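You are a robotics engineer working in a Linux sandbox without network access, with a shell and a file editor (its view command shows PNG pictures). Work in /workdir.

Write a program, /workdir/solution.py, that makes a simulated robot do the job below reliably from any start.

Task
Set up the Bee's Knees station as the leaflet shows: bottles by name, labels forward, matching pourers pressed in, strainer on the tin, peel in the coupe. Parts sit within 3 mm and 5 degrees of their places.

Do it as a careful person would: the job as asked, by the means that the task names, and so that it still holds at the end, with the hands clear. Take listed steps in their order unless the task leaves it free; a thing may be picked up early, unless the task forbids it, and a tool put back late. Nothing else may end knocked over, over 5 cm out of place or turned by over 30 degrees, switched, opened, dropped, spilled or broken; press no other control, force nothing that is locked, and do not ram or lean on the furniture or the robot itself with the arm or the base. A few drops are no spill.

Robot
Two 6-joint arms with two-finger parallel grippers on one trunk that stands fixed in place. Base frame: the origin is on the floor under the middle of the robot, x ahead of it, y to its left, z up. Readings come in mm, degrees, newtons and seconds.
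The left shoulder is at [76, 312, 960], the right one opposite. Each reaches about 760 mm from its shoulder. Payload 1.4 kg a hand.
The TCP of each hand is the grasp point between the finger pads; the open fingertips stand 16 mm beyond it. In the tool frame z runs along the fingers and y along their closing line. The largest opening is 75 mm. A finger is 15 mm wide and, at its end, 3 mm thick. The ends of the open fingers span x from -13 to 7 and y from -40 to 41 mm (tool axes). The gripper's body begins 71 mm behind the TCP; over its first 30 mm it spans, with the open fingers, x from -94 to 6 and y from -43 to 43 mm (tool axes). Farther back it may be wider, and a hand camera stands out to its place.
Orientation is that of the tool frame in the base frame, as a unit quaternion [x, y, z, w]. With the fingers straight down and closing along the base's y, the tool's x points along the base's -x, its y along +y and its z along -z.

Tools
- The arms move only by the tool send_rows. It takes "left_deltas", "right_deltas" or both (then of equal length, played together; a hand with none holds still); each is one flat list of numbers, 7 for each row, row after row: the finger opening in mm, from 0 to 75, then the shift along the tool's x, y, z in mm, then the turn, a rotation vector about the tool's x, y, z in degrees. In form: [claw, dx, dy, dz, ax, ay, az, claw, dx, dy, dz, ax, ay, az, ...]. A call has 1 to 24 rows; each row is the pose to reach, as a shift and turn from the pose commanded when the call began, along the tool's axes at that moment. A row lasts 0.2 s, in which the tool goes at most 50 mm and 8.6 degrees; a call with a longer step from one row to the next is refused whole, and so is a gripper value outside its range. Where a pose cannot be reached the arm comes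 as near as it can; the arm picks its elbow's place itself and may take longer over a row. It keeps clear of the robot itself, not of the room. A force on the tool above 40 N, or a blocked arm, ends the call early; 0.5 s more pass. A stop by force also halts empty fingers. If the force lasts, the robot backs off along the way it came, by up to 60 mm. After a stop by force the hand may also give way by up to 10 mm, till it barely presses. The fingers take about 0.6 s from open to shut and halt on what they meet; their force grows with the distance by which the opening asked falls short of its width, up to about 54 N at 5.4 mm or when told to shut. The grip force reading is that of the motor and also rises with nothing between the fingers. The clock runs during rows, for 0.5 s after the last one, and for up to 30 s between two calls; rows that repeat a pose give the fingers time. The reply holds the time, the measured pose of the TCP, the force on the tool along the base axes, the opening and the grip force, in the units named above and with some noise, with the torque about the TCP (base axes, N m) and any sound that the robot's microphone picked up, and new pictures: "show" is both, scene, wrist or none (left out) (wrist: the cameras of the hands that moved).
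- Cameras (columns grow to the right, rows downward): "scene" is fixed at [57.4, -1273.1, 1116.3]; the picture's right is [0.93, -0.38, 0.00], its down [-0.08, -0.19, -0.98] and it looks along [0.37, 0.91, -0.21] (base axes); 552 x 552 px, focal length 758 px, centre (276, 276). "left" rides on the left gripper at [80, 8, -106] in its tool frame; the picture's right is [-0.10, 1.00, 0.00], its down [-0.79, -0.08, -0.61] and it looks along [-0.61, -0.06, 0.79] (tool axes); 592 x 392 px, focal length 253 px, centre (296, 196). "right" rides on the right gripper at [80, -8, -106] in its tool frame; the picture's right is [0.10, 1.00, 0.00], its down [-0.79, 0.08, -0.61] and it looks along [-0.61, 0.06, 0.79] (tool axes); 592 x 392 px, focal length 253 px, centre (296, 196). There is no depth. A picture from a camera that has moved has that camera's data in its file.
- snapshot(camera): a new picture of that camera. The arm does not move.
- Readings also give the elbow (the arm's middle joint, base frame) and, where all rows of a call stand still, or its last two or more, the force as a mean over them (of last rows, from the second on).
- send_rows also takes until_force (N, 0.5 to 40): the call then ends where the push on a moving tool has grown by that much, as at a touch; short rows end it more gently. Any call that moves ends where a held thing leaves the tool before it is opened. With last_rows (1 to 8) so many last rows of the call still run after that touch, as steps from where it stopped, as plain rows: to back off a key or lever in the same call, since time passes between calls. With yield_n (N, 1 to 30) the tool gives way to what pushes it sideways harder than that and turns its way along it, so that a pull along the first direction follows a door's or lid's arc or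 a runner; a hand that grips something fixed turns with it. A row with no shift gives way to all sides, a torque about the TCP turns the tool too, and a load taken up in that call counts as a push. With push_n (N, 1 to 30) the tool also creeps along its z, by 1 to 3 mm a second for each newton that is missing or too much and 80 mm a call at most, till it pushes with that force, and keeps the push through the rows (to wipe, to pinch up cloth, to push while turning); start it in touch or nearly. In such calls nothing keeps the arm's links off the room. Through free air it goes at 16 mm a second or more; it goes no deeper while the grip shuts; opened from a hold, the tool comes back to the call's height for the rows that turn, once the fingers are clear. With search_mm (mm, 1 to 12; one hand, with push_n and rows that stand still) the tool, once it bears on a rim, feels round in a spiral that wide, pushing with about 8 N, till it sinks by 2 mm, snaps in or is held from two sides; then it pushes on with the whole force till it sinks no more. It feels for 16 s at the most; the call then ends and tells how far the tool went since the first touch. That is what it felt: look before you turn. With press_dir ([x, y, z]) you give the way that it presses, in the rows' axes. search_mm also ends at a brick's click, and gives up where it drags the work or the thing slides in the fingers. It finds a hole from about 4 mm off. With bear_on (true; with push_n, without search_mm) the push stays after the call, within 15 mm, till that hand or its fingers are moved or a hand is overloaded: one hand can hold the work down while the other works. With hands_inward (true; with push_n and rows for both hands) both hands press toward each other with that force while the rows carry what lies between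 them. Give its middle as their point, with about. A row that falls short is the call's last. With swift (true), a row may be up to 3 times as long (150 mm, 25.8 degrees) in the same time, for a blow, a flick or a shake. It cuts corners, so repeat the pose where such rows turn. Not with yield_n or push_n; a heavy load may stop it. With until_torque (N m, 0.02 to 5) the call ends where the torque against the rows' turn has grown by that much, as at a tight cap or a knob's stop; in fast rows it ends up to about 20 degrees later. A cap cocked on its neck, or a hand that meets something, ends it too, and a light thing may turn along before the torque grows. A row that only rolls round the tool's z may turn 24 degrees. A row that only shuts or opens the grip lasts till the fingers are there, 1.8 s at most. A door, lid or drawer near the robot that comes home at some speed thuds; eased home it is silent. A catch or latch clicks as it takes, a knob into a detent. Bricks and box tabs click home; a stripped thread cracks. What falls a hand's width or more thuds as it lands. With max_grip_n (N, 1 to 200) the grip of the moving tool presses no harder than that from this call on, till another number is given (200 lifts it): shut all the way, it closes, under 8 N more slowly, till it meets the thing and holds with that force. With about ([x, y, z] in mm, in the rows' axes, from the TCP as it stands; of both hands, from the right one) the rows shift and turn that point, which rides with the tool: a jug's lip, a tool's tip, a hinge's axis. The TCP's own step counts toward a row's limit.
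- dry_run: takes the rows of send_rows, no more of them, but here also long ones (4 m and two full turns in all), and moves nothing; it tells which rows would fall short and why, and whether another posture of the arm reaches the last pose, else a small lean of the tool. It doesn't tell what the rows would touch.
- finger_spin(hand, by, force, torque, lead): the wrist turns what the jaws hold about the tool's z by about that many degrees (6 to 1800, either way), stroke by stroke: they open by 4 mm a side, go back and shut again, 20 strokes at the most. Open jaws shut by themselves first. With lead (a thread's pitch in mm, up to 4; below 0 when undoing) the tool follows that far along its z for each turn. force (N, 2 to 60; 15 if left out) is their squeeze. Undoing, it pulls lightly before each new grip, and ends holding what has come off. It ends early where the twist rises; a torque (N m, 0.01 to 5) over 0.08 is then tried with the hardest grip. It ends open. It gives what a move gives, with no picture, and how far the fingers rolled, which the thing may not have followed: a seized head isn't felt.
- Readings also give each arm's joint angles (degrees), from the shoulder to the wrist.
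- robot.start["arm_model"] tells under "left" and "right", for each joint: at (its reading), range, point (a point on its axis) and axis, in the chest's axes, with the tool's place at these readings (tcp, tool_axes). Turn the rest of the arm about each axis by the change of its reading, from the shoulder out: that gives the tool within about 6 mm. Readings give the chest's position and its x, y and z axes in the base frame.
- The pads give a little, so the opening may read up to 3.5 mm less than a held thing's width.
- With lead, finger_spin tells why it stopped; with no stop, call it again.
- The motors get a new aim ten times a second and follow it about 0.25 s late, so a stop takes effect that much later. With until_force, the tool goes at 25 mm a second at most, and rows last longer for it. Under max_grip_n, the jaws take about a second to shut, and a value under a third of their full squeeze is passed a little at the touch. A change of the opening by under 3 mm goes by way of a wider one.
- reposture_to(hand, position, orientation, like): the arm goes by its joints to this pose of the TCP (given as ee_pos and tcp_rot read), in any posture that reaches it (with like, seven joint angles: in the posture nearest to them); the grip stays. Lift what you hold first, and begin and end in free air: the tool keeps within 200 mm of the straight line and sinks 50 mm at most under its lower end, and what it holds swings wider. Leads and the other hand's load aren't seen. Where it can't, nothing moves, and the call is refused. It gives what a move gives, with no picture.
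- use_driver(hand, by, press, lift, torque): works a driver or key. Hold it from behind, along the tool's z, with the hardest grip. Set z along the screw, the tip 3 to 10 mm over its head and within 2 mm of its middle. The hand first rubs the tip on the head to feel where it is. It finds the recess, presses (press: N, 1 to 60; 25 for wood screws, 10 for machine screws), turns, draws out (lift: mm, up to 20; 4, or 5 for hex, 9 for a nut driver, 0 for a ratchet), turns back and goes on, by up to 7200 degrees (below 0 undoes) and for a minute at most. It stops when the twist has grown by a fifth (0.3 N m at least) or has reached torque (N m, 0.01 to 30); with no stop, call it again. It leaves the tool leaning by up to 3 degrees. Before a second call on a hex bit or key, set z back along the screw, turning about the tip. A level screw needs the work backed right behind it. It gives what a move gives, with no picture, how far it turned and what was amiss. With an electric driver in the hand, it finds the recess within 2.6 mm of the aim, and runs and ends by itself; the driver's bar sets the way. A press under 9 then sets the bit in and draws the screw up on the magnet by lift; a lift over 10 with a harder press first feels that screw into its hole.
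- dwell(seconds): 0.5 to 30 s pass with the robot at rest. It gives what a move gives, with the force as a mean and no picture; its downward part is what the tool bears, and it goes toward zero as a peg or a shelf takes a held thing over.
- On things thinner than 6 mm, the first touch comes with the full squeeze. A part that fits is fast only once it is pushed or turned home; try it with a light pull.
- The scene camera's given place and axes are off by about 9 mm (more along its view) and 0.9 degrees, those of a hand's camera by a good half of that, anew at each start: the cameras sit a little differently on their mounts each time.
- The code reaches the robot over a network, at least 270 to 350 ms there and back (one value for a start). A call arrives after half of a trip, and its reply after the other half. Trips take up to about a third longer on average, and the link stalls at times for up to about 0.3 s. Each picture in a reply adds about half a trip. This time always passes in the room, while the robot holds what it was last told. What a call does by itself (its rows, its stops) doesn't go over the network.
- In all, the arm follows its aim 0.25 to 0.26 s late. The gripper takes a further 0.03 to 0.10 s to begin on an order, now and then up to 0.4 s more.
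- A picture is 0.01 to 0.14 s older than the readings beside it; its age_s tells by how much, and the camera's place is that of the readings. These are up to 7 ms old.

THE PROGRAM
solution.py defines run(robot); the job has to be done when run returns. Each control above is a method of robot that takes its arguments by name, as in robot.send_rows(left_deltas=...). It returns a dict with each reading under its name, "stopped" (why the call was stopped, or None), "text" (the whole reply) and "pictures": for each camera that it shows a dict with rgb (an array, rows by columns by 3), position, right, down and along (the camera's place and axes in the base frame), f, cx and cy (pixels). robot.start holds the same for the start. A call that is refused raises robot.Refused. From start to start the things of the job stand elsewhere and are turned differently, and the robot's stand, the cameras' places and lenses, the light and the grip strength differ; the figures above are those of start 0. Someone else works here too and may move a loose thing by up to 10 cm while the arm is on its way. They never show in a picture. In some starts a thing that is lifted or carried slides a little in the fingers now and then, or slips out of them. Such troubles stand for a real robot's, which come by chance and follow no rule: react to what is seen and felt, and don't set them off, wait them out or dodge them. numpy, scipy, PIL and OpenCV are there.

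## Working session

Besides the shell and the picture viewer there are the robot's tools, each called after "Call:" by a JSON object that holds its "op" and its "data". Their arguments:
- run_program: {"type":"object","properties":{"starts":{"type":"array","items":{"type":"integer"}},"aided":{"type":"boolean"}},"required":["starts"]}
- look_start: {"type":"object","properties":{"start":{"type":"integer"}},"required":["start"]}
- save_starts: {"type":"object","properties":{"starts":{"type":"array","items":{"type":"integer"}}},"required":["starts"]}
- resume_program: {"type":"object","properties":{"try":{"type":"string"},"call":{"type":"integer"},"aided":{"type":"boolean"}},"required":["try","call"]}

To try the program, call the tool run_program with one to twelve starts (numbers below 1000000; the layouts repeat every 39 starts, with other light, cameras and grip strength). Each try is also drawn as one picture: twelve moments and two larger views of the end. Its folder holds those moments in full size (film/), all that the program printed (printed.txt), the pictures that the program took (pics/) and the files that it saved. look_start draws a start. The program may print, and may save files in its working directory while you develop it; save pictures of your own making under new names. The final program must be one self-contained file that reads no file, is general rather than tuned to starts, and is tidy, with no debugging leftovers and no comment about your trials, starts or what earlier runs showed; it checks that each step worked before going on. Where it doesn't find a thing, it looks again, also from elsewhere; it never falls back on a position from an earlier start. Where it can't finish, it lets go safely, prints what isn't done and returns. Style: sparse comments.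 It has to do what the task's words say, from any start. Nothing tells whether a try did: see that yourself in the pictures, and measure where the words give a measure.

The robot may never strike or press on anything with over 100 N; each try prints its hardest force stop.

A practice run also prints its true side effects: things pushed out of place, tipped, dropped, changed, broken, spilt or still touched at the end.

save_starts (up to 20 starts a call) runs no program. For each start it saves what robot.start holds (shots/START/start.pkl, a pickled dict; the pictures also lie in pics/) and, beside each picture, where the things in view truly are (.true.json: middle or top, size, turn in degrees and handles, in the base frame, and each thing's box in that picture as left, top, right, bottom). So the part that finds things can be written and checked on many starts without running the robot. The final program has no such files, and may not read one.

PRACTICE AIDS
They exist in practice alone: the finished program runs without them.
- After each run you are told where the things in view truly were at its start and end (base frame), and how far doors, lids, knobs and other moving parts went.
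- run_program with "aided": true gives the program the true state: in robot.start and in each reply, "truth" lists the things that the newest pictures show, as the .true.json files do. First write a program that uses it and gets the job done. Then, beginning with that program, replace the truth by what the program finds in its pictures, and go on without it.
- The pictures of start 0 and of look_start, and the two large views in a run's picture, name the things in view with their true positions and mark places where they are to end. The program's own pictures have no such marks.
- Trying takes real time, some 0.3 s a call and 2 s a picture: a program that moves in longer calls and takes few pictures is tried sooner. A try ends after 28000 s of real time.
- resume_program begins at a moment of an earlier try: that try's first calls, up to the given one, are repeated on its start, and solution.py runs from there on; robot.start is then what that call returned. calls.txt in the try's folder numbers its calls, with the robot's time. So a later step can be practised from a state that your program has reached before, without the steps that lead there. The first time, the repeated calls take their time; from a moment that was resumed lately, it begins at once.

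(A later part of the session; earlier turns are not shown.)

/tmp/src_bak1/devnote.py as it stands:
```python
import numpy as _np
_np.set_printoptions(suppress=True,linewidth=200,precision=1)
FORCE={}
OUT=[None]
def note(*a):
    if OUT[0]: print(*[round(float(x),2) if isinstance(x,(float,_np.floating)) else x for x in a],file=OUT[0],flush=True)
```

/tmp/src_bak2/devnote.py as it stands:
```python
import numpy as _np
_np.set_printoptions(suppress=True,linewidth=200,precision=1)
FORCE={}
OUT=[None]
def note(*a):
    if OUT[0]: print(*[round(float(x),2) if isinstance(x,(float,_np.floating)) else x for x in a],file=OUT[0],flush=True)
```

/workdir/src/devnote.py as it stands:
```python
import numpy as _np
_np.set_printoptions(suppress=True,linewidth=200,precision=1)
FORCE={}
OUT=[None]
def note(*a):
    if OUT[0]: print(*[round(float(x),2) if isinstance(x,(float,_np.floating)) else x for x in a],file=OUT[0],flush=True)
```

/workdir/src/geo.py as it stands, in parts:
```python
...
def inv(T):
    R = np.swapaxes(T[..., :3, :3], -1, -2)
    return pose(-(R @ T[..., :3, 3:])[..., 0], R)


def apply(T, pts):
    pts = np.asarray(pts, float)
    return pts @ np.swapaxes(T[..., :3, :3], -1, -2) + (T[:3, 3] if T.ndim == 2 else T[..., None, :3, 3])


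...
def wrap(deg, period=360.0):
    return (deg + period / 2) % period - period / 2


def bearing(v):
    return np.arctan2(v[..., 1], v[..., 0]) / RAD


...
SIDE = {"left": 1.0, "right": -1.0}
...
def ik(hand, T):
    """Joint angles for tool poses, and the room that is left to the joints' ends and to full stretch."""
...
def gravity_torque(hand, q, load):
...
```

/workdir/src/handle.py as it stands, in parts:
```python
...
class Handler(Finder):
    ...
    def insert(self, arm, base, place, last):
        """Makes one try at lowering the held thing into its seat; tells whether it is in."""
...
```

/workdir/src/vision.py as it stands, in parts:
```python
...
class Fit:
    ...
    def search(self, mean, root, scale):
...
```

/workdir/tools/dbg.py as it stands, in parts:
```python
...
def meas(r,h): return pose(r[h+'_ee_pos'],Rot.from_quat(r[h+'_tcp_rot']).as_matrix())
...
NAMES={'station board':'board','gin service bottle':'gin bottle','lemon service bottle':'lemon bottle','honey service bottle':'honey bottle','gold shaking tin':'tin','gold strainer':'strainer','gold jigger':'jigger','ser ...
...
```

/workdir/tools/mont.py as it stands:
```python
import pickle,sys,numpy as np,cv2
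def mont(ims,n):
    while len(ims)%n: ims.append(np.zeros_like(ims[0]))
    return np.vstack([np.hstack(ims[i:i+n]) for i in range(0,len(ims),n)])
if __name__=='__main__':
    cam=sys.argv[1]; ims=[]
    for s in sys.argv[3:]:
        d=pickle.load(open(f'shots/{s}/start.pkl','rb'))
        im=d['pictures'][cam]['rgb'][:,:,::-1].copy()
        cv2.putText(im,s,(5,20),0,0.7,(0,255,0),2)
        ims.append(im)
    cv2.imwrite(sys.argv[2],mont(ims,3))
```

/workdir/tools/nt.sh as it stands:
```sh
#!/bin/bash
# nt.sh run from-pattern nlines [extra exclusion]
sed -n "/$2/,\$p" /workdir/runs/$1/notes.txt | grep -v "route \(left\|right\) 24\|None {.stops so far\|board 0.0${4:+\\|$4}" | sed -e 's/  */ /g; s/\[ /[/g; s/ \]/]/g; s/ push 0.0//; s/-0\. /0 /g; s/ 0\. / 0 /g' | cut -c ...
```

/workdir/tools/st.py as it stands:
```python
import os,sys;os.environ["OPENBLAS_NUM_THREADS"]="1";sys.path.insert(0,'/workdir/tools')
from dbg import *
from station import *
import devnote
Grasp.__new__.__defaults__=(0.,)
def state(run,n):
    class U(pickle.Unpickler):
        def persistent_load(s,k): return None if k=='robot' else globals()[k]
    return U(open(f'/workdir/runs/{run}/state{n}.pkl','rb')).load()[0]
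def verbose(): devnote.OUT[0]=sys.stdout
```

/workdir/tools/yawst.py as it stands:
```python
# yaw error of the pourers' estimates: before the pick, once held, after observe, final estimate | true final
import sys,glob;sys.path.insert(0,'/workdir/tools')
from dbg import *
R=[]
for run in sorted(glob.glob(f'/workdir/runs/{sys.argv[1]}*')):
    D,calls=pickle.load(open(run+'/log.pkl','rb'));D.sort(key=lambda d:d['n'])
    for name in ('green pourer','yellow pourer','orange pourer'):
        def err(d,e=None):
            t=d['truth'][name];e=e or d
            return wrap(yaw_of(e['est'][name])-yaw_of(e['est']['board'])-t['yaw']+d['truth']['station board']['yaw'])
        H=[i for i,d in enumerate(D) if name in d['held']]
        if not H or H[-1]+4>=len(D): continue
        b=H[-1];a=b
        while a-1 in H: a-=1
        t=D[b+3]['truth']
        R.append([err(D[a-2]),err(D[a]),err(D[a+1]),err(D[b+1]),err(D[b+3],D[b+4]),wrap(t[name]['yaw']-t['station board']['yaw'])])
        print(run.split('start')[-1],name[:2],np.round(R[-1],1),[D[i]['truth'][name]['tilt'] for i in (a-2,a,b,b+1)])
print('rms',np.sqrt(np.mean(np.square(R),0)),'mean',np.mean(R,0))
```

```bash
cd /workdir; python tools/ev.py 031
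```

```text
10: |giB@107 L45 |leB@186 L55 F |hoB@275 L45 |grP@350 R40 |yeP@440 R30 |orP@534 R90 R40 |ti@684 R16 |st@768 R15 R30 F |ji@934 L15 |co@1015 L15 |pe@1096 R20 F FINAL st:2.9/-1/0 giB:2.8/0/0 grP:2.6/1/0 yeP:1.5/-6/0
14: |giB@102 L45 F L45 R45 F |leB@315 L45 L45 |hoB@451 L45 |grP@538 R40 |yeP@619 R30 |orP@697 R50 CRASH [('run', 2203), ('main', 2123), ('work', 2103), ('carry_on', 2109), ('bring', 2171), ('bring', 2071), ('transfer', 1995), ('put', 1919), ('insert', 1892), ('observe', 1857), ('pin', 1430), ('__init__', 791), ('__init__', 754)] ValueError('cannot convert float NaN to integer') FINAL st:- pe:- ti:- ji:- orP:- co:-
15: |giB@128 L45 |leB@203 L55 F <barred right arm has no free way > |hoB@283 L45 L55 R45 |grP@486 R50 F |yeP@565 R40 |orP@648 R90 R50 |ti@801 R55 F |st@888 <DOUBT peel 4.77> F <REFIND peel is not where it was> <barred left arm has no free way > R15 F R30 F <1053 stopped in row 4 (right hand): the held thing left the tool> <TROUBLE strainer slipped out of fingers> <REFIND strainer is not where it was> R45 F |ji@1155 L30 |co@1233 L30 F |pe@1317 R20 F <DOUBT green pourer 2.0> FINAL st:4.4/0/0 pe:0.6/-3/175 grP:1.9/-4/0 ti:2.3/0/0
19: |giB@112 L45 |leB@195 L45 |hoB@279 L45 |grP@356 L50 |yeP@448 R50 |orP@546 R100 F R60 R40 |ti@745 R45 |st@834 R45 F |ji@904 L30 |co@987 L15 F <barred right arm has no free way > |pe@1087 R20 F <DOUBT yellow pourer 2.0> |yeP@1196 <DOUBT yellow pourer 2.0> FINAL st:3.7/-1/0 giB:2.6/0/0 grP:2.4/-1/0 yeP:1.2/-8/0
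21: <barred right arm has no free way > |giB@111 L55 F |leB@203 L45 F L45 F |hoB@345 L45 L55 |grP@486 R40 |yeP@575 R30 |orP@649 R40 |ti@728 R30 |st@814 R15 R30 F |ji@931 L15 |co@1010 L30 F |pe@1103 R20 FINAL pe:1.7/3/176
22: |giB@108 L45 L45 <barred right arm has no free way > |leB@246 <DOUBT coupe 1.96> F <REFIND coupe is not where it was> L45 |hoB@378 L45 F |grP@470 R40 |yeP@558 L40 |orP@646 R130 L80 R40 F |ti@867 R16 |st@948 R0 R15 |ji@1070 R30 |co@1155 L30 |pe@1239 R20 F FINAL st:2.7/0/0 pe:2.9/-1/172 co:2.5/0/0
25: |giB@101 L45 F F |leB@199 L45 |hoB@282 L45 |grP@369 L50 |yeP@465 R50 F |orP@558 R40 R40 |ti@712 R30 |st@793 R15 R30 <again: right hand is held up> <TROUBLE right arm cannot reach> <SET DOWN strainer > F R30 F <again: right arm cannot reach> <TROUBLE right arm cannot reach> <SET DOWN strainer > <barred right arm has no free way > <954 stopped in row 17 (right hand): the held thing left the tool> <TROUBLE strainer slipped out of fingers> <REFIND strainer is not where it was> R45 F F <again: tin is not where it was> <TROUBLE strainer does not go into its place> <SET DOWN strainer > F F <DOUBT tin 16.27> F <REFIND tin is not where it was> <TROUBLE tin is not to be found> <DOUBT tin 6.99> F <REFIND tin is not where it was> <TROUBLE tin is not to be found> <DOUBT tin 6.54> F <REFIND tin is not where it was> <TROUBLE tin is not to be found> <DOUBT tin 9.07> F <REFIND tin is not where it was> <TROUBLE tin is not to be found> <DOUBT tin 7.49> <REFIND tin is not where it was> <TROUBLE tin is not to be found> FINAL st:- pe:- ti:- yeP:1.1/-16/0 ji:- co:-
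26: |giB@106 L45 |leB@183 L45 |hoB@272 R45 |grP@366 R40 |yeP@446 R20 |orP@538 R70 R40 |ti@682 R45 |st@761 R15 R15 |ji@885 L15 |co@958 L30 F |pe@1052 R20 F F R10 <TROUBLE peel is not where it was> <DOUBT orange pourer 2.0> |orP@1208 <DOUBT orange pourer 2.0> FINAL pe:4.4/-1/164 orP:1.8/65/0
30: |giB@116 L45 L45 F |leB@259 L65 F F F |hoB@356 R45 |grP@433 R40 |yeP@526 R30 |orP@599 R130 <TROUBLE fingers missed orange pourer> R110 <TROUBLE fingers missed orange pourer> <TROUBLE no grasp takes orange pourer to its place> R16 <TROUBLE no grasp takes orange pourer to its place> R15 <TROUBLE no grasp takes orange pourer to its place> R16 <TROUBLE no grasp takes orange pourer to its place> FINAL st:- pe:- ti:- ji:- orP:- co:-
31: <barred left arm has no free way > |giB@111 L45 |leB@194 L45 |hoB@281 L55 F |grP@358 R50 |yeP@430 L40 |orP@513 R80 R40 |ti@665 R45 |st@746 R15 R45 F <818 stopped in row 15 (right hand): the held thing left the tool> <TROUBLE strainer slipped out of fingers> <barred right arm has no free way > <REFIND strainer is not where it was> <DOUBT peel 17.7> F <REFIND peel is not where it was> <TROUBLE no grasp takes strainer to its place> <DOUBT dish 0.0> R45 |ji@986 L15 |co@1069 L30 |pe@1150 R20 F FINAL 
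```

```bash
cd /workdir && python tools/yawst.py 031 | awk '{print}' | cut -c1-90; cat > tools/tt.py <<'E'
# tt.py run thing a b: true pose of a thing per call (only changes), relative to the tool's reading while gripped
import sys;sys.path.insert(0,'/workdir/tools')
from dbg import *
run,name,a,b=sys.argv[1:5];D,calls=pickle.load(open(f'/workdir/runs/{run}/log.pkl','rb'))
key=[k for k,v in NAMES.items() if name in v][0];last=None;th=float(sys.argv[5]) if len(sys.argv)>5 else 0
for n,k,kw,r in calls:
    t=[t for t in r.get('truth') or [] if t['name']==key]
    if int(a)<=n<=int(b) and k=='send_rows':
        h='left' if 'left_deltas' in kw else 'right';T=meas(r,h)
        s=np.r_[t[0]['centre'],t[0]['yaw'],t[0]['tilt']] if t else None
        if t and (last is None or np.abs(s-last).max()>th) or r.get('heard') or r.get('stopped') or 'max_grip_n' in kw:
            print(n,h[0],len(kw[h+'_deltas'])//7,'w',r[h+'_grip_width'],r[h+'_grip_force'],*([s.astype(int),'in tool',apply(inv(T),s[:3]).round().astype(int),'yaw-tool',round(wrap(s[3]-bearing(T[:3,1])))] if t else []),r.get('heard') or '',(r.get('stopped') or '')[:20]);last=s if t else last
E
python tools/tt.py 031_start25 yellow 480 550 2
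```

```text
10 gr [ 1.7  0.5  0.9 -1.1  0.9  1. ] [0, 1, 1, 0]
10 ye [-0.6  6.6  5.8  5.9 -0.6 -6. ] [0, 1, 0, 0]
10 or [-0.4 -0.9 -0.4 -0.1  0.8  1. ] [0, 1, 0, 0]
14 gr [-0.2 -0.7  0.1  0.   0.3 -1. ] [0, 0, 0, 0]
14 ye [-0.5 -0.8 -1.  -0.8 -0.9  0. ] [0, 0, 0, 0]
15 gr [ 0.4  0.2  5.6  4.8  1.3 -4. ] [0, 1, 1, 0]
15 ye [-0.8 -0.5 -0.5 -0.5 -0.   0. ] [0, 1, 0, 0]
15 or [ 0.7 -0.9 -1.3 -1.4  0.1  1. ] [0, 1, 1, 0]
19 gr [ 1.8  1.5  0.8  1.1  1.3 -1. ] [0, 1, 0, 0]
19 ye [ 1.   5.8  5.5  7.7  1.6 -8. ] [0, 8, 9, 0]
19 or [-0.4 -0.4  0.2 -0.4  1.2  1. ] [0, 0, 1, 0]
21 gr [-0.  -0.1 -0.9 -1.2 -0.5  1. ] [0, 1, 1, 0]
21 ye [-0.3  0.  -0.5 -1.1 -0.   1. ] [0, 0, 1, 0]
21 or [ 0.4  0.2  0.4  0.4 -1.1 -1. ] [0, 1, 1, 0]
22 gr [ 0.2 -0.2 -0.5 -0.4 -0.5  0. ] [0, 1, 1, 0]
22 ye [-0.1  1.2  0.6  0.6  1.  -1. ] [0, 2, 2, 0]
22 or [-0.   0.5 -3.1 -2.2 -0.3  2. ] [0, 0, 1, 0]
25 gr [ 0.8  0.9  0.4  1.2  0.5 -1. ] [0, 1, 1, 0]
25 ye [ -0.3  13.4  12.8  15.4  -0.1 -16. ] [0, 10, 9, 0]
25 or [ 1.3  1.   1.   0.8  0.2 -1. ] [0, 1, 0, 0]
26 gr [ 1.1  1.6  0.9  0.8 -0.6 -1. ] [0, 1, 0, 0]
26 ye [-0.  -0.5 -1.   0.1 -0.5  0. ] [0, 0, 1, 0]
26 or [-64.2 -64.1 -63.9 -64.8 -31.7  65. ] [0, 0, 1, 0]
30 gr [ 0.  -0.4 -0.7 -0.8  0.1  1. ] [0, 1, 1, 0]
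30 ye [-0.1 -0.2 -1.  -2.1 -0.1  2. ] [0, 1, 1, 0]
31 gr [ 0.4 -0.3 -0.6  0.2 -0.5  0. ] [0, 1, 1, 0]
31 ye [-0.2  0.2  0.4 -0.6 -0.9  1. ] [0, 0, 1, 0]
31 or [-0.4 -0.4 -0.3 -1.  -1.1  1. ] [0, 0, 1, 0]
rms [12.15 12.51 12.49 12.79  6.04 12.85] mean [-2.1  -1.31 -1.45 -1.41 -1.07  1.32]
481 r 15 w 22.1 0.1 [ 334 -220  782    1    0] in tool [119 126   5] yaw-tool -86  
489 r 2 w 22.1 0.0 [ 336 -217  782    1    4] in tool [14 -1 32] yaw-tool -168  
491 r 1 w 22.1 0.1 [ 335 -214  782    1    8] in tool [ 8  0 23] yaw-tool -168  
492 r 3 w 8.6 30.6 [ 336 -213  782  -12   10] in tool [ 7  0 23] yaw-tool 179  
493 r 1 w 8.6 30.4 [ 333 -212  785  -12   10] in tool [ 7  1 25] yaw-tool 179  
494 r 2 w 8.6 30.4 [ 333 -212  797  -12   10] in tool [ 6  1 25] yaw-tool 179  
495 r 2 w 8.6 30.3 [ 337 -213  816  -13   10] in tool [ 7  0 24] yaw-tool 178  
498 r 10 w 8.6 21.2 [ 310 -142  940  -10    9] in tool [13  0 23] yaw-tool 179  
499 r 20 w 8.6 20.9 [ 520   -6  973 -104    9] in tool [ 7 -8 27] yaw-tool 178  
500 r 1 w 8.6 21.2 [ 519   -4  968 -104    9] in tool [ 6 -8 27] yaw-tool 178  
517 r 2 w 8.6 21.2 [ 515   -4  958 -106    6] in tool [ 7 -8 27] yaw-tool 178  
518 r 1 w 8.6 21.0 [ 514   -3  961 -106    6] in tool [ 7 -8 28] yaw-tool 178  
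520 r 1 w 8.6 21.2 [ 514   -3  964 -106    6] in tool [ 8 -8 27] yaw-tool 178  
525 r 1 w 8.6 21.7 [ 514   -5  961 -106    6] in tool [ 7 -6 26] yaw-tool 178  
528 r 1 w 8.6 21.4 [ 517   -3  959 -106    6] in tool [ 6 -8 27] yaw-tool 178  
530 r 1 w 8.6 22.0 [ 516   -3  956 -106    6] in tool [ 6 -7 27] yaw-tool 178  
531 r 1 w 8.6 21.6 [ 516   -4  953 -106    6] in tool [ 5 -7 27] yaw-tool 178  
532 r 1 w 8.6 21.2 [ 516   -4  949 -106    6] in tool [ 6 -7 28] yaw-tool 178  
534 r 1 w 8.6 21.2 [ 516   -4  945 -106    5] in tool [ 6 -8 27] yaw-tool 178  
542 r 2 w 8.6 22.0 [ 515   -3  943 -106    1] in tool [ 1 -7 25] yaw-tool 178 snap 
```

```bash
cd /workdir && cat > tools/fin.py <<'E'
# own final estimates: xy miss / z / yaw
import sys,glob,re,numpy as np
for run in sorted(glob.glob(f'/workdir/runs/{sys.argv[1]}*')):
    d={}
    for l in open(run+'/notes.txt'):
        m=re.search(r'in place\? (.*) \[(.*)\]',l)
        if m: d[m[1]]=np.array(m[2].split(),float)
    print(run.split('start')[-1],*['%s %.1f/%.0f/%.0f'%(k[:2],np.hypot(*v[:2]),v[2],v[5]) for k,v in d.items() if np.hypot(*v[:2])<20])
E
python tools/fin.py 031 | sed 's/-0\//0\//g; s/-0 /0 /g'; python tools/tt.py 031_start31 strainer 790 830 4;  python tools/tt.py 031_start25 strainer 800 960 9
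```

```text
10 gi 1.0/0/0 le 1.7/0/0 ho 1.1/1/-2 gr 1.2/1/-2 ye 1.5/0/6 or 0.3/-1/-1 ti 0.3/0/0 st 1.3/-1/0 ji 1.2/2/0 co 0.4/1/0 pe 1.6/0/0
14 gi 1.3/0/2 le 1.0/1/2 ho 0.8/1/-3 gr 1.7/0/0 ye 1.1/0/0
15 gi 0.4/1/-1 le 1.4/1/0 ho 1.1/1/1 gr 0.5/0/3 ye 1.0/0/0 or 0.5/0/-2 ti 2.0/1/0 st 1.1/0/0 ji 1.1/1/0 co 1.0/1/0 pe 0.5/0/3
19 gi 1.1/1/0 le 0.9/1/-1 ho 0.4/0/0 gr 0.3/0/0 ye 1.2/0/6 or 0.6/0/-2 ti 1.1/0/0 st 1.7/-1/0 ji 0.5/1/0 co 1.1/0/0 pe 1.0/0/-0
21 gi 0.5/0/0 le 2.0/0/0 ho 1.4/1/1 gr 0.6/-1/0 ye 0.9/0/-1 or 0.5/0/2 ti 1.7/0/0 st 1.4/0/0 ji 1.1/2/0 co 1.2/1/0 pe 1.5/-1/-3
22 gi 1.3/0/0 le 1.4/1/1 ho 1.3/1/0 gr 0.5/0/0 ye 0.6/0/0 or 0.5/-1/-2 ti 0.9/0/0 st 1.0/0/0 ji 1.0/1/0 co 0.9/0/0 pe 0.9/0/0
25 gi 0.6/1/0 le 0.5/1/0 ho 1.0/0/0 gr 0.9/-1/0 ye 1.3/0/16 or 0.9/0/1 ti 0.4/1/-0
26 gi 1.8/1/0 le 1.6/0/0 ho 0.6/1/-1 gr 1.1/0/2 ye 0.4/0/1 or 2.0/0/-63 ti 1.2/1/0 st 0.5/0/0 ji 1.3/1/0 co 0.8/1/0 pe 2.5/0/1
30 gi 1.3/1/-1 le 1.5/1/0 ho 0.9/0/1 gr 0.1/0/-1 ye 1.4/0/-2
31 gi 0.4/1/-1 le 0.4/1/0 ho 0.3/1/0 gr 0.9/0/1 ye 0.9/0/0 or 0.5/0/0 ti 0.4/0/0 st 0.5/-1/0 ji 1.2/1/0 co 0.4/1/0 pe 0.5/-2/2
790 r 3 w 37.6 0.1 [ 610 -336  746  -69    0] in tool [-21   0   7] yaw-tool 90  
812 r 3 w 16.7 21.7 [ 615 -348  746  -69    0] in tool [7 2 7] yaw-tool -90  
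814 r 2 w 16.7 21.4 [ 612 -348  759  -69    1] in tool [8 0 7] yaw-tool -90  
815 r 2 w 16.7 21.9 [ 614 -348  779  -69    0] in tool [9 1 7] yaw-tool -90  
818 r 18 w 0.0 36.3 [ 480 -471  746  -25    0] in tool [106 -22 230] yaw-tool -65 thud stopped in row 15 (r
800 r 22 w 0.0 6.9 [ 416 -303  746 -178    0] in tool [ 57 -23  57] yaw-tool 157  
818 r 3 w 17.7 22.1 [ 417 -302  746 -179    0] in tool [-17  -1  26] yaw-tool 90  
820 r 2 w 17.7 21.6 [ 414 -303  759 -179    0] in tool [-16   1  26] yaw-tool 90  
821 r 2 w 17.7 21.6 [ 417 -303  778 -179    0] in tool [-16   0  26] yaw-tool 90  
824 r 17 w 17.7 21.7 [ 513 -365  776 -100    1] in tool [-23   1  26] yaw-tool 91  
827 r 3 w 17.7 21.6 [ 514 -367  755 -100    1] in tool [-25   1  25] yaw-tool 91  
861 r 3 w 17.7 21.6 [ 513 -366  746 -101    0] in tool [25 -3  2] yaw-tool -89  
863 r 2 w 17.7 21.5 [ 513 -366  760 -101    0] in tool [24 -3  5] yaw-tool -89  
864 r 2 w 17.7 21.3 [ 513 -364  777 -100    1] in tool [24 -2  4] yaw-tool -88  
867 r 17 w 17.7 21.6 [ 528 -212  916  -19    2] in tool [25 -5  9] yaw-tool -89  
868 r 13 w 17.7 21.2 [ 428  -91 1054   15    2] in tool [26 -9  9] yaw-tool -89  
869 r 13 w 17.7 21.4 [340  49 932  63   1] in tool [ 33 -11   7] yaw-tool -90  
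870 r 8 w 17.7 20.7 [404 129 889  89   1] in tool [38 -2  7] yaw-tool -89  
871 r 2 w 17.7 21.4 [408 130 875  89   1] in tool [37 -4  7] yaw-tool -89  
902 r 13 w 17.7 21.2 [411  57 980  32   5] in tool [28 -9  9] yaw-tool -89  
903 r 10 w 17.7 21.5 [312 -42 961  20   6] in tool [ 24 -14   8] yaw-tool -89  
904 r 18 w 17.7 21.9 [ 340 -239  917  -65    3] in tool [18 -4  7] yaw-tool -89  
905 r 14 w 17.7 21.1 [ 515 -365  783  -99    3] in tool [27 -3  3] yaw-tool -88  
908 r 3 w 17.7 21.3 [ 514 -369  757  -99    0] in tool [23 -2  3] yaw-tool -88  
913 r 1 w 17.7 21.0 [ 514 -366  747  -99    1] in tool [25 -2  2] yaw-tool -88  
942 r 3 w 17.7 22.3 [ 515 -366  746 -100    0] in tool [24 -2  3] yaw-tool -89  
944 r 2 w 17.7 21.7 [ 514 -367  756 -100    9] in tool [24 -2  9] yaw-tool -89  
945 r 2 w 17.7 20.8 [ 516 -369  768  -99   20] in tool [25 -3 16] yaw-tool -88  
948 r 13 w 17.7 21.1 [ 356 -274  858  -76   66] in tool [ 8 -3 39] yaw-tool -90  
949 r 15 w 17.7 21.0 [399 -88 926  -2  56] in tool [ 12 -12  39] yaw-tool -85  
950 r 15 w 17.7 20.7 [315  33 976  67  50] in tool [ 21 -12  38] yaw-tool -86  
951 r 10 w 17.7 20.9 [378 101 845  90  50] in tool [34  1 41] yaw-tool -87  
952 r 9 w 17.7 21.4 [339  49 971 100  56] in tool [23 -2 38] yaw-tool -85  
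953 r 23 w 17.7 20.5 [ 372 -247  881  -17   53] in tool [11 -4 39] yaw-tool -86  
954 r 17 w 0.0 40.6 [ 511 -403  746  -99    0] in tool [-6 -3 57] yaw-tool -89  stopped in row 17 (r
```

```bash
cd /workdir && for s in 10 15 19 21 22 25 26 31; do awk -v s=$s '/MOVE/{m=($2=="strainer"); if(m) g=$0} /refit/{r=$0} /step/{l=$0} /gripped/&&m{sub(/.*strainer /,"",g);sub(/ to.*/,"",g);sub(/lag.*/,"",l);print s,g,l}' runs/031_start$s/notes.txt; done | sed 's/  */ /g'; bash tools/nt.sh 031_start25 '^ *8[67][0-9] .*look' 60 'look\|pin ' | sed -n '14,36p'
```

```text
10 right [58.3 -0. 21.1] 165.0 step [ 341.2 -361.9 764.1] miss [ 0.4 1. -0.4 0. 0.1 0.3] 
10 right [51.5 0. 21.5] 150.0 step [ 421.4 -422.5 763.3] miss [-0.1 0.5 0.7 0.2 0. -0.3] 
15 right [67.7 0. 20.6] 165.0 step [ 449.5 -317.3 764.3] miss [-0.5 0.1 -0.1 0. 0.3 0.1] 
15 right [51.5 0. 21.5] 150.0 step [ 606.1 -380.9 763.6] miss [-0.5 -0.3 0.5 0.2 -0.4 0.1] 
15 right [49.6 0. 20.7] 135.0 step [ 621.8 -401.2 762.3] miss [-0.3 0.3 0.2 0.1 -0.1 0.1] 
19 right [49.6 0. 20.7] 135.0 step [ 409.2 -313.2 761.5] miss [-0.2 -0.1 0.6 0.1 -0.1 0.4] 
21 right [58.3 -0. 21.1] 165.0 step [ 378. -417.6 763.7] miss [-1.2 -0.1 0.6 -0.1 0.4 -0.2] 
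21 right [51.5 0. 21.5] 150.0 step [ 398.1 -474.2 763.2] miss [-0.1 0.1 -0.6 0.1 0.1 0.2] 
22 right [56. 0. 19.5] 180.0 step [ 404. -363.3 761.4] miss [ 0.1 0.1 -0.9 -0. 0. -0.3] 
22 right [53.7 0. 21.1] 165.0 step [ 553. -399.2 763. ] miss [-0.1 -0.7 0.3 0. 0. 0.1] 
25 right [58.3 -0. 21.1] 165.0 step [ 378.7 -306.6 764. ] miss [ 1. -0.3 0.5 0. -0.1 0.2] 
25 right [51.5 0. 21.5] 150.0 step [ 497.1 -382.1 764. ] miss [-0. 0.7 1.3 -0.1 0.2 0.3] 
25 right [51.5 0. 21.5] 150.0 step [ 498.3 -382.4 764.2] miss [-0.5 0.2 0. 0. -0.2 0.2] 
25 right [63.6 0. 20.7] 135.0 step [ 491.8 -431.6 762.8] miss [-0.3 -0.5 0.1 -0. 0. 0. ] 
26 right [58.3 -0. 21.1] 165.0 step [ 354.5 -367.6 763.8] miss [0.4 0.5 0. 0.2 0. 0.1] 
26 right [53.7 0. 21.1] 165.0 step [ 483.1 -427.7 763.1] miss [ 0.6 0.1 0.9 -0.1 -0.3 0.2] 
31 right [53.7 0. 20.6] 165.0 step [ 433.2 -309.2 762.7] miss [ 0. 0.1 0.1 -0. 0.2 -0.1] 
31 right [49.6 0. 20.7] 135.0 step [ 621.1 -352.3 761.8] miss [-1.1 0.1 0.5 0.2 0.1 0. ] 
31 right [63.6 0. 20.7] 135.0 step [ 509.1 -486.7 762.3] miss [-0. 0.4 -0.9 -0.1 0. 0.1] 
 again: the right hand is held up
TROUBLE the right arm cannot reach
TROUBLE the right arm cannot reach
SET DOWN strainer [506. -331.5 742.1]
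 route right 14 5
 refit strainer 56.0 0.13 0.02 [0 -0.2 0.6 0 0 -0.2] far 6.32
 FAR 0.58 0.38 [-0.6 -1.1 5.4 2.9 -0.7 -0.8]
 step [497.5 -384.6 770.2] miss [0.6 2.7 -2.1 -0.3 -0.1 0.2] lag [0.3 0.1 0.1 -0.2 -0.2 -0.2] [-3.4, 0.5, 1.7]
 step [497.5 -384.6 770.2] miss [-0.8 -1. -1.7 -0.1 0.2 0.1] lag [0.2 0.2 0.1 -0.3 -0.2 -0.1] [-0.2, -0.5, -0.3]
 step [497.5 -384.6 769.9] miss [-1.2 -1. -0.5 -0.1 0.2 0.1] lag [0.2 0.2 0.2 -0.3 -0.3 0.] [-0.4, 0.2, -0.2]
 step [497.5 -384.6 768.4] miss [-0.6 -0.4 0.1 0.2 0.2 -0.2] lag [0.1 0.2 0.1 -0.1 -0.2 -0.] [0.2, 0.1, -0.5]
 step [497.5 -384.6 766.3] miss [-0.1 -0.8 1.7 0.2 0.1 -0.3] lag [0 0.3 -0.1 0.1 -0.1 -0.1] [7.0, 0.4, -2.1]
 step [497.5 -384.6 762.6] miss [0.4 -0.2 0.2 0.2 -0.1 0.] lag [-0.1 0.3 0 0 0. 0.] [-1.9, 0.2, 0.5]
 step [497.5 -384.6 760.3] miss [0.6 -0.3 -0.6 0.2 0 -0.1] lag [-0.1 0.4 -0.2 0.1 0.1 0.] [-2.3, 0.8, 1.0]
 step [497.5 -384.6 758.9] miss [0.5 -0.2 -1.9 0.2 0 -0.1] lag [-0.2 0.5 -0.3 0.2 0.2 0.] [-1.4, 0.4, 0.9]
 step [497.5 -384.6 758.8] miss [0.5 0.1 -2. -0.1 0 -0.1] lag [-0.2 0.5 -0.4 0.2 0.2 -0.] push 0.3 [-2.2, 0.8, 0.9]
 step [497.5 -384.6 758.8] miss [0. 0.6 -1.9 0 0. -0.1] lag [-0.1 0.5 -0.5 0.3 0.2 -0.1] push 0.69 [0.1, -0.4, 1.4]
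 step [497.5 -384.6 758.8] miss [0.3 0.7 -1.2 0 -0.1 0.1] lag [-0.1 0.5 -0.4 0.2 0.2 -0.1] push 1.2 [-0.7, 0.3, 1.2]
 step [497.5 -384.6 756.] miss [0.1 0.9 -2.3 -0.1 -0.2 0.1] lag [-0.1 0.5 -0.4 0.2 0.2 -0.1] push 1.2 [-1.3, -0.1, 3.2]
 down -3.88
 step [497.3 -385.5 758.2] miss [-0.6 0.2 -1.1 0 0.1 -0.] lag [0 0 0 0 0 -0.] [0.8, 0.2, 0.6]
 step [500.1 -369.9 816.1] miss [2.1 2.4 6.5 0.1 -0.5 0.1] lag [0.1 -0.3 -0.4 0.4 0.1 -0.1] [4.1, -0.7, -1.6]
 refit strainer 270.0 0.75 0.75 [0 0.2 2.1 0 -0.2 1.] far 1.0
```

```bash
cd /workdir; grep -B12 -m1 "held up" runs/031_start25/notes.txt | sed 's/  */ /g' | cut -c1-170; python - <<'E'
import pickle,numpy as np
np.set_printoptions(suppress=True,precision=0,linewidth=200)
J=pickle.load(open('/workdir/runs/031_start25/joints.pkl','rb'))
for n,h,q,c,l in J:
    if 868<=n<=873 or n in(900,901): print(n,h,q)
E
python tools/tt.py 031_start25 tin 790 1300 2 | cut -c1-70 | head -30
```

```text
 pin tin 38.4 0.57 [-0.1 -0. 0. -0. 0. 0. ]
 pin tin 34.8 0.65 [-0. 0.1 -0.1 0. -0. 0. ]
 pin tin 62.6 0.67 [ 0.1 -0.5 0.2 -0. 0. -0. ]
 pin tin 9.0 0.31 [ 0.5 0.6 0.2 0. -0. 0. ]
 refit strainer 266.0 0.59 0.51 [-0.5 -0.9 -5. 2.6 -0.2 -0.2] far 1.02
 step [398.9 147.2 897.5] miss [-6.4 0.6 -5.8 -1.4 1.2 0.5] lag [ 0.2 1.4 -1.2 2.2 -0.1 0.1] push 0.0 [-6.1, -6.4, -2.4]
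 step [398.9 147.2 897.5] miss [ 5.1 6.2 10.6 1.8 -1.6 0. ] lag [ 0.2 1.2 -1.2 2. -0.1 0.1] push 0.0 [6.0, 7.4, -0.3]
 step [398.9 147.2 897.5] miss [ 4. 3.7 4.8 1.2 -1.1 -0.2] lag [ 0.1 0.9 -1.2 1.4 -0.2 -0. ] push 0.0 [1.7, 0.7, -1.1]
 step [398.9 147.2 897.5] miss [ 4.8 5.1 11.9 1.8 -1.4 -0.2] lag [ 0.1 0.6 -1.2 1.2 -0.2 -0.1] push 0.0 [-0.8, -1.0, -0.6]
 step [398.9 147.2 897.5] miss [ 4.1 4. 8. 1.3 -1. 0.1] lag [ 0. 0.7 -1.2 1.5 -0.1 -0.1] push 0.0 [3.6, 6.0, -0.8]
 step [398.9 147.2 897.5] miss [ 0.2 -0. -3.6 -0.1 0.3 0.1] lag [-0. 0.9 -1. 1.3 -0. -0. ] push 0.0 [-3.4, -4.7, -0.2]
 step [398.9 147.2 897.5] miss [ 3.9 3.9 9. 1.3 -1. 0.1] lag [-0.1 1. -1.2 1.7 0.1 0.1] push 0.0 [5.9, 6.2, -1.1]
 again: the right hand is held up
868 right [ 32.  24.  56.  70.  -8. -16.]
869 right [52. 24. 85. 39.  6.  9.]
870 right [50. 58. 36. 59. 20. 33.]
871 right [49. 58. 39. 56. 20. 33.]
872 right [49. 58. 38. 56. 20. 34.]
873 left [-14. -49. 126.  44. -27.  20.]
900 left [-83. -53. 110.  74.  66.  73.]
901 left [ 50. -12.  88.  75.   0.  -0.]
791 l 15 w 0.0 13.5 [410  93 809  74   0] in tool [26 75 47] yaw-tool 
818 r 3 w 17.7 22.1 [410  93 809  74   0] in tool [-32 396 -21] yaw-to
861 r 3 w 17.7 21.6 [410  93 809  74   0] in tool [ 363 -198 -268] yaw
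942 r 3 w 17.7 22.3 [409  93 809  74   0] in tool [ 366 -192 -267] yaw
951 r 10 w 17.7 20.9 [429 110 813  84  30] in tool [ 32 -49  77] yaw-t
952 r 9 w 17.7 21.4 [445 128 796 137  85] in tool [   9 -107  230] yaw
954 r 17 w 0.0 40.6 [445 128 796 137  85] in tool [ 490 -162  -77] yaw
1004 r 3 w 16.1 22.6 [445 128 796 137  85] in tool [ 357 -167 -408] ya
```

```bash
cd /workdir && cat > /tmp/b.py <<'E'
import sys;sys.path.insert(0,'/workdir/tools')
from st import *
import glob
st=state('031_start25',793);a=st.arms[1]
J=pickle.load(open('/workdir/runs/031_start25/joints.pkl','rb'))
for n,h,q,c,l in J:
    if h=='right' and 870<=n<=900: print(n,q.round(1),'cmd-q',(ik(h,c)[0]-q).round(1),'tq',gravity_torque(h,q,l)[3].round(3))
for f in sorted(glob.glob('runs/031*')):
    n=sorted(int(x.split('state')[1][:-4]) for x in glob.glob(f+'/state*'))[-1];s=state(f[5:],n);c=s.calibration
    print(f[-2:],*[c.x[c.part[h]][[15,18,19]] for h in SIDE],end='; ')
E
python /tmp/b.py
```

```text
870 [49.6 58.  35.6 58.8 20.3 33.3] cmd-q [-0.2  0.9 -2.9  1.3  0.1  0.3] tq 0.714
871 [49.4 58.1 38.8 55.7 20.4 33.4] cmd-q [-0.3 -0.6 -0.3  0.   0.   0.1] tq 0.71
872 [49.1 57.7 38.1 55.9 20.4 33.5] cmd-q [-0.2 -0.4  0.3 -0.1  0.   0.1] tq 0.73
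889 [49.  57.7 38.5 55.9 20.5 33.6] cmd-q [-0.1 -0.4 -0.2 -0.1 -0.1  0. ] tq 0.721
891 [49.4 62.3 27.7 62.5 18.8 33.9] cmd-q [ 0.1  3.  -5.5  3.9 -0.   0. ] tq 0.714
892 [50.  66.1 23.8 66.8 18.9 33.8] cmd-q [ 0.2  0.9 -3.   1.7 -0.1  0.1] tq 0.612
893 [50.1 66.3 22.1 67.5 18.9 33.9] cmd-q [ 0.1  0.5 -1.2  0.7 -0.2 -0.1] tq 0.632
894 [50.  66.3 23.7 66.7 18.8 34. ] cmd-q [ 0.2  0.1 -2.8  1.  -0.2 -0.2] tq 0.614
895 [49.9 65.5 24.6 66.  18.7 33.7] cmd-q [ 0.   0.7 -3.7  1.6 -0.  -0. ] tq 0.632
896 [50.  65.5 21.8 66.7 18.6 33.8] cmd-q [-0.2  0.8 -1.   1.1  0.1  0. ] tq 0.677
897 [49.9 65.5 24.7 65.8 18.7 33.7] cmd-q [-0.   0.9 -3.6  1.8  0.2  0.1] tq 0.632
10 [0.33 0.16 0.1 ] [0.27 0.11 0.12]; 14 [0.38 0.2  0.12] [0.34 0.12 0.12]; 15 [0.39 0.1  0.1 ] [0.28 0.07 0.15]; 19 [0.4  0.2  0.13] [0.24 0.15 0.12]; 21 [0.33 0.18 0.11] [0.26 0.2  0.1 ]; 22 [0.25 0.14 0.12] [0.27 0.14 0.11]; 25 [0.3  0.16 0.12] [0.28 0.22 0.14]; 26 [0.27 0.21 0.14] [0.31 0.15 0.13]; 30 [0.33 0.15 0.11] [0.4  0.13 0.13]; 31 [0.35 0.13 0.11] [0.29 0.15 0.1 ]; 
```

```bash
cd /workdir && wc -l src/*.py && cat src/station.py
```

```text
   160 src/arm.py
    96 src/body.py
    81 src/dev.py
     6 src/devnote.py
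    43 src/explore1.py
    50 src/explore2.py
    72 src/explore3.py
    26 src/explore4.py
   227 src/find.py
   170 src/geo.py
   203 src/handle.py
    70 src/kin.py
   245 src/scene.py
   463 src/shapes.py
   181 src/station.py
   208 src/vision.py
   165 src/watch.py
     6 src/x_scan.py
     6 src/x_survey.py
    21 src/x_trunk.py
  2499 total
from handle import *
# ---------------------------------------------------------------- the job


class Station(Handler):
    BOTTLES = ("gin bottle", "lemon bottle", "honey bottle")
    POURERS = ("green pourer", "yellow pourer", "orange pourer")
    ORDER = BOTTLES + POURERS + ("tin", "strainer", "jigger", "coupe", "peel")

    def __init__(self, robot):
        shapes = {
            "board": Board(), "leaflet": Leaflet(), "holder": Holder(), "tin": Tin(), "jigger": Jigger(),
            "strainer": Strainer(), "dish": Dish(), "coupe": Coupe(),
            "gin bottle": Bottle((-0.35, 0.14), (-0.03, -0.05)), "lemon bottle": Bottle((0.11, 0.9), (-0.05, 0.2)),
            "honey bottle": Bottle((0.41, 0.25), (0.13, 0.07)),
            "green pourer": Pourer(158, 0.4), "yellow pourer": Pourer(50, 0.7), "orange pourer": Pourer(16, 0.6), "peel": Peel()}
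        super().__init__(robot, [Thing(name, shape) for name, shape in shapes.items()])
        seats = {"strainer": ("tin", (0, 0, 110), 180), "peel": ("coupe", (0, 0, 71), 0)}
        for x, bottle, pourer, tool in zip(Board.COLUMNS, self.BOTTLES, self.POURERS, ("tin", "jigger", "coupe")):
            seats[bottle] = "board", (x, Board.BACK, Board.FLOOR), 0
            seats[pourer] = bottle, (0, 0, Bottle.HEIGHT - Pourer.PLUG), 0
            seats[tool] = "board", (x, Board.FRONT, Board.FLOOR), 0
        self.seats = {self.things[name]: (self.things[seats[name][0]], *seats[name][1:]) for name in self.ORDER}
        self.done = []

    def todo(self):
        return [thing for thing in self.seats if thing not in self.done]

    def goals(self, thing):
        base, at, yaw = self.seats[thing]
        yaw += yaw_of(self.board.pose + base.pose * (not base.shape.round))
        return pose(base.pose[:3, 3] + self.board.pose[:3, :3] @ at, rot("z", yaw)) @ TURNS[::1 if thing.shape.round else 18 if isinstance(thing.shape, Peel) else 36]

    def in_place(self, thing, within=5.0):
        middle = pose(thing.shape.middle)
        miss = offset(thing.pose @ middle, self.goals(thing) @ middle)
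        miss = miss[np.abs(miss[:, 5]).argmin()] / (1, 1, 1, *[thing.shape.wobble.max()] * 2, np.inf if thing.shape.round else 1)
        note(" in place?", thing.name, miss)
        if isinstance(thing.shape, Pourer) and not thing.fast:
            return False
        return norm(miss[:2]) < thing.shape.slack and abs(miss[2]) < 3.5 and norm(miss[3:]) < within

    def transfer(self, move):
        thing, arm, grasp, place, last, _ = move
        note("MOVE", thing.name, arm.hand, grasp.pose[:3, 3], lean_of(grasp.pose), "to", place[:3, 3], yaw_of(place))
        thing.shunned.append((arm, grasp))
        self.pick(arm, thing, grasp)
        self.put(arm, self.base_under(thing, place), place, last)
        thing.shunned.pop()

    def base_under(self, thing, place):
        if norm((place - self.goals(thing)[0])[:3, 3]) < 10:
            return self.seats[thing][0]
        return self.things["holder"] if isinstance(thing.shape, Pourer) and lean_of(place) < 4 and place[2, 3] > TABLE + 3 else None

    def free_hands(self):
        """Sets down what a hand still holds and draws the hands back, after a step went wrong."""
        for arm in self.arms:
            if arm.held:
                thing = arm.held
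                if arm.near:
                    arm.near = None
                    arm.step(raised(arm.tool(), thing.shape.hover))
                groups = [(arm.source[None], 0.0), *self.stops(thing)]
                places = np.vstack([group for group, _ in groups])
                costs = np.concatenate([[cost] * len(group) for group, cost in groups])
                costs += self.ease(arm, thing, grasp_table((places @ inv(arm.hold), *arm.grasp[1:])))
                place = places[(costs + norm((places - thing.pose)[:, :3, 3]) / 300).argmin()]
                note("SET DOWN", thing.name, place[:3, 3])
                self.put(arm, self.base_under(thing, place), place)
            elif arm.near:
                self.let_go(arm)

    def locate(self, thing):
        """Measures a thing, and looks for it if it is not where it was."""
        if thing is self.board:
            thing.doubt = -0.5
            return self.find_board(self.nearest_arm(thing.middle()))
        try:
            self.inspect(thing)
        except Trouble as trouble:
            note("REFIND", trouble)
            levels = [TABLE, TABLE + Board.TOP] + ([self.goals(thing)[0, 2, 3]] if thing in self.seats else [])
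            self.refind(thing, levels)
            self.inspect(thing)

    def settle_doubts(self):
        for thing in self.things.values():
            if thing.doubt > 1 or thing in self.hazards:
                note("DOUBT", thing.name, thing.doubt)
                self.locate(thing)
                if thing in self.done and not self.in_place(thing):
                    self.done.remove(thing)

    def make_room(self, thing):
        """Moves away a neighbour that keeps the hands from a thing."""
        for other in sorted(self.todo(), key=lambda t: norm(t.middle() - thing.middle()))[1:5]:
            T, other.pose = other.pose, raised(other.pose, -TABLE)
            helps = self.next_move(thing, self.goals(thing)).cost < np.inf
            other.pose = T
            far = [group for group, cost in self.stops(other) if norm((group[0] - thing.pose)[:3, 3]) > 160] if helps else []
            if far:
                self.locate(other)
                move = self.next_move(other, np.vstack(far))
                if move.cost < np.inf:
                    self.transfer(move)
                    return self.locate(other)
        raise Trouble(f"no grasp takes the {thing.name} to its place")

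    def bring(self, thing):
        """Moves a thing till it is seen in its place."""
        trouble = Trouble(f"the {thing.name} does not stay in its place")
        for attempt in range(13):
            try:
                self.free_hands()
                self.locate(thing)
                if self.in_place(thing, 3.2 + 0.15 * attempt) or thing.fast or any(self.seats[t][0] is thing for t in self.done):
                    return self.done.append(thing)
                if attempt == 12:
                    break
                self.settle_doubts()
                move = self.next_move(thing, self.goals(thing))
                if move.cost < np.inf:
                    self.transfer(move)
                else:
                    self.make_room(thing)
            except Trouble as error:
                note("TROUBLE", error)
                trouble = error
        raise trouble

    def next_thing(self):
        """The leaflet leaves the order free only among the bottles and among the pourers."""
        todo = self.todo()
        alike = [thing for thing in todo if type(thing.shape) is type(todo[0].shape)]
        return next((t for t in alike if len(alike) > 1 and self.next_move(t, self.goals(t)).cost < np.inf), todo[0])

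    def review(self):
        """Looks over the finished station and takes back what is no longer in its place."""
        cells = np.vstack([apply(thing.pose, thing.shape.skin()[::8]) for thing in self.done])
        views = [view for arm in self.arms for view in self.scan(arm, cells, 3)]
        for thing in self.done:
            before = thing.pose
            try:
                self.refit(thing, self.best_views(thing, before, views), 1.5, 1, 3, least=0.0)
            except Trouble:
                thing.doubt = 2.0
            if not self.in_place(thing):
                thing.doubt = 2.0
            thing.pose = before
        self.settle_doubts()

    def work(self):
        self.find_leaflet(self.calibrate())
        self.survey()
        self.carry_on()

    def carry_on(self):
        for _ in range(2):
            if self.todo():
                while self.todo():
                    self.bring(self.next_thing())
                self.review()

    def withdraw(self):
        for _ in range(3):
            with contextlib.suppress(Trouble):
                self.free_hands()
                for arm in self.arms:
                    self.park(arm)


def run(robot):
    station = Station(robot)
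    try:
        station.work()
    except Trouble as trouble:
        print(f"Stopped: {trouble}.")
    station.withdraw()
    amiss = [thing.name for thing in station.seats if thing not in station.done or not station.in_place(thing)]
    print(f"Not in place: {', '.join(amiss)}." if amiss else "The station is set up.")
```

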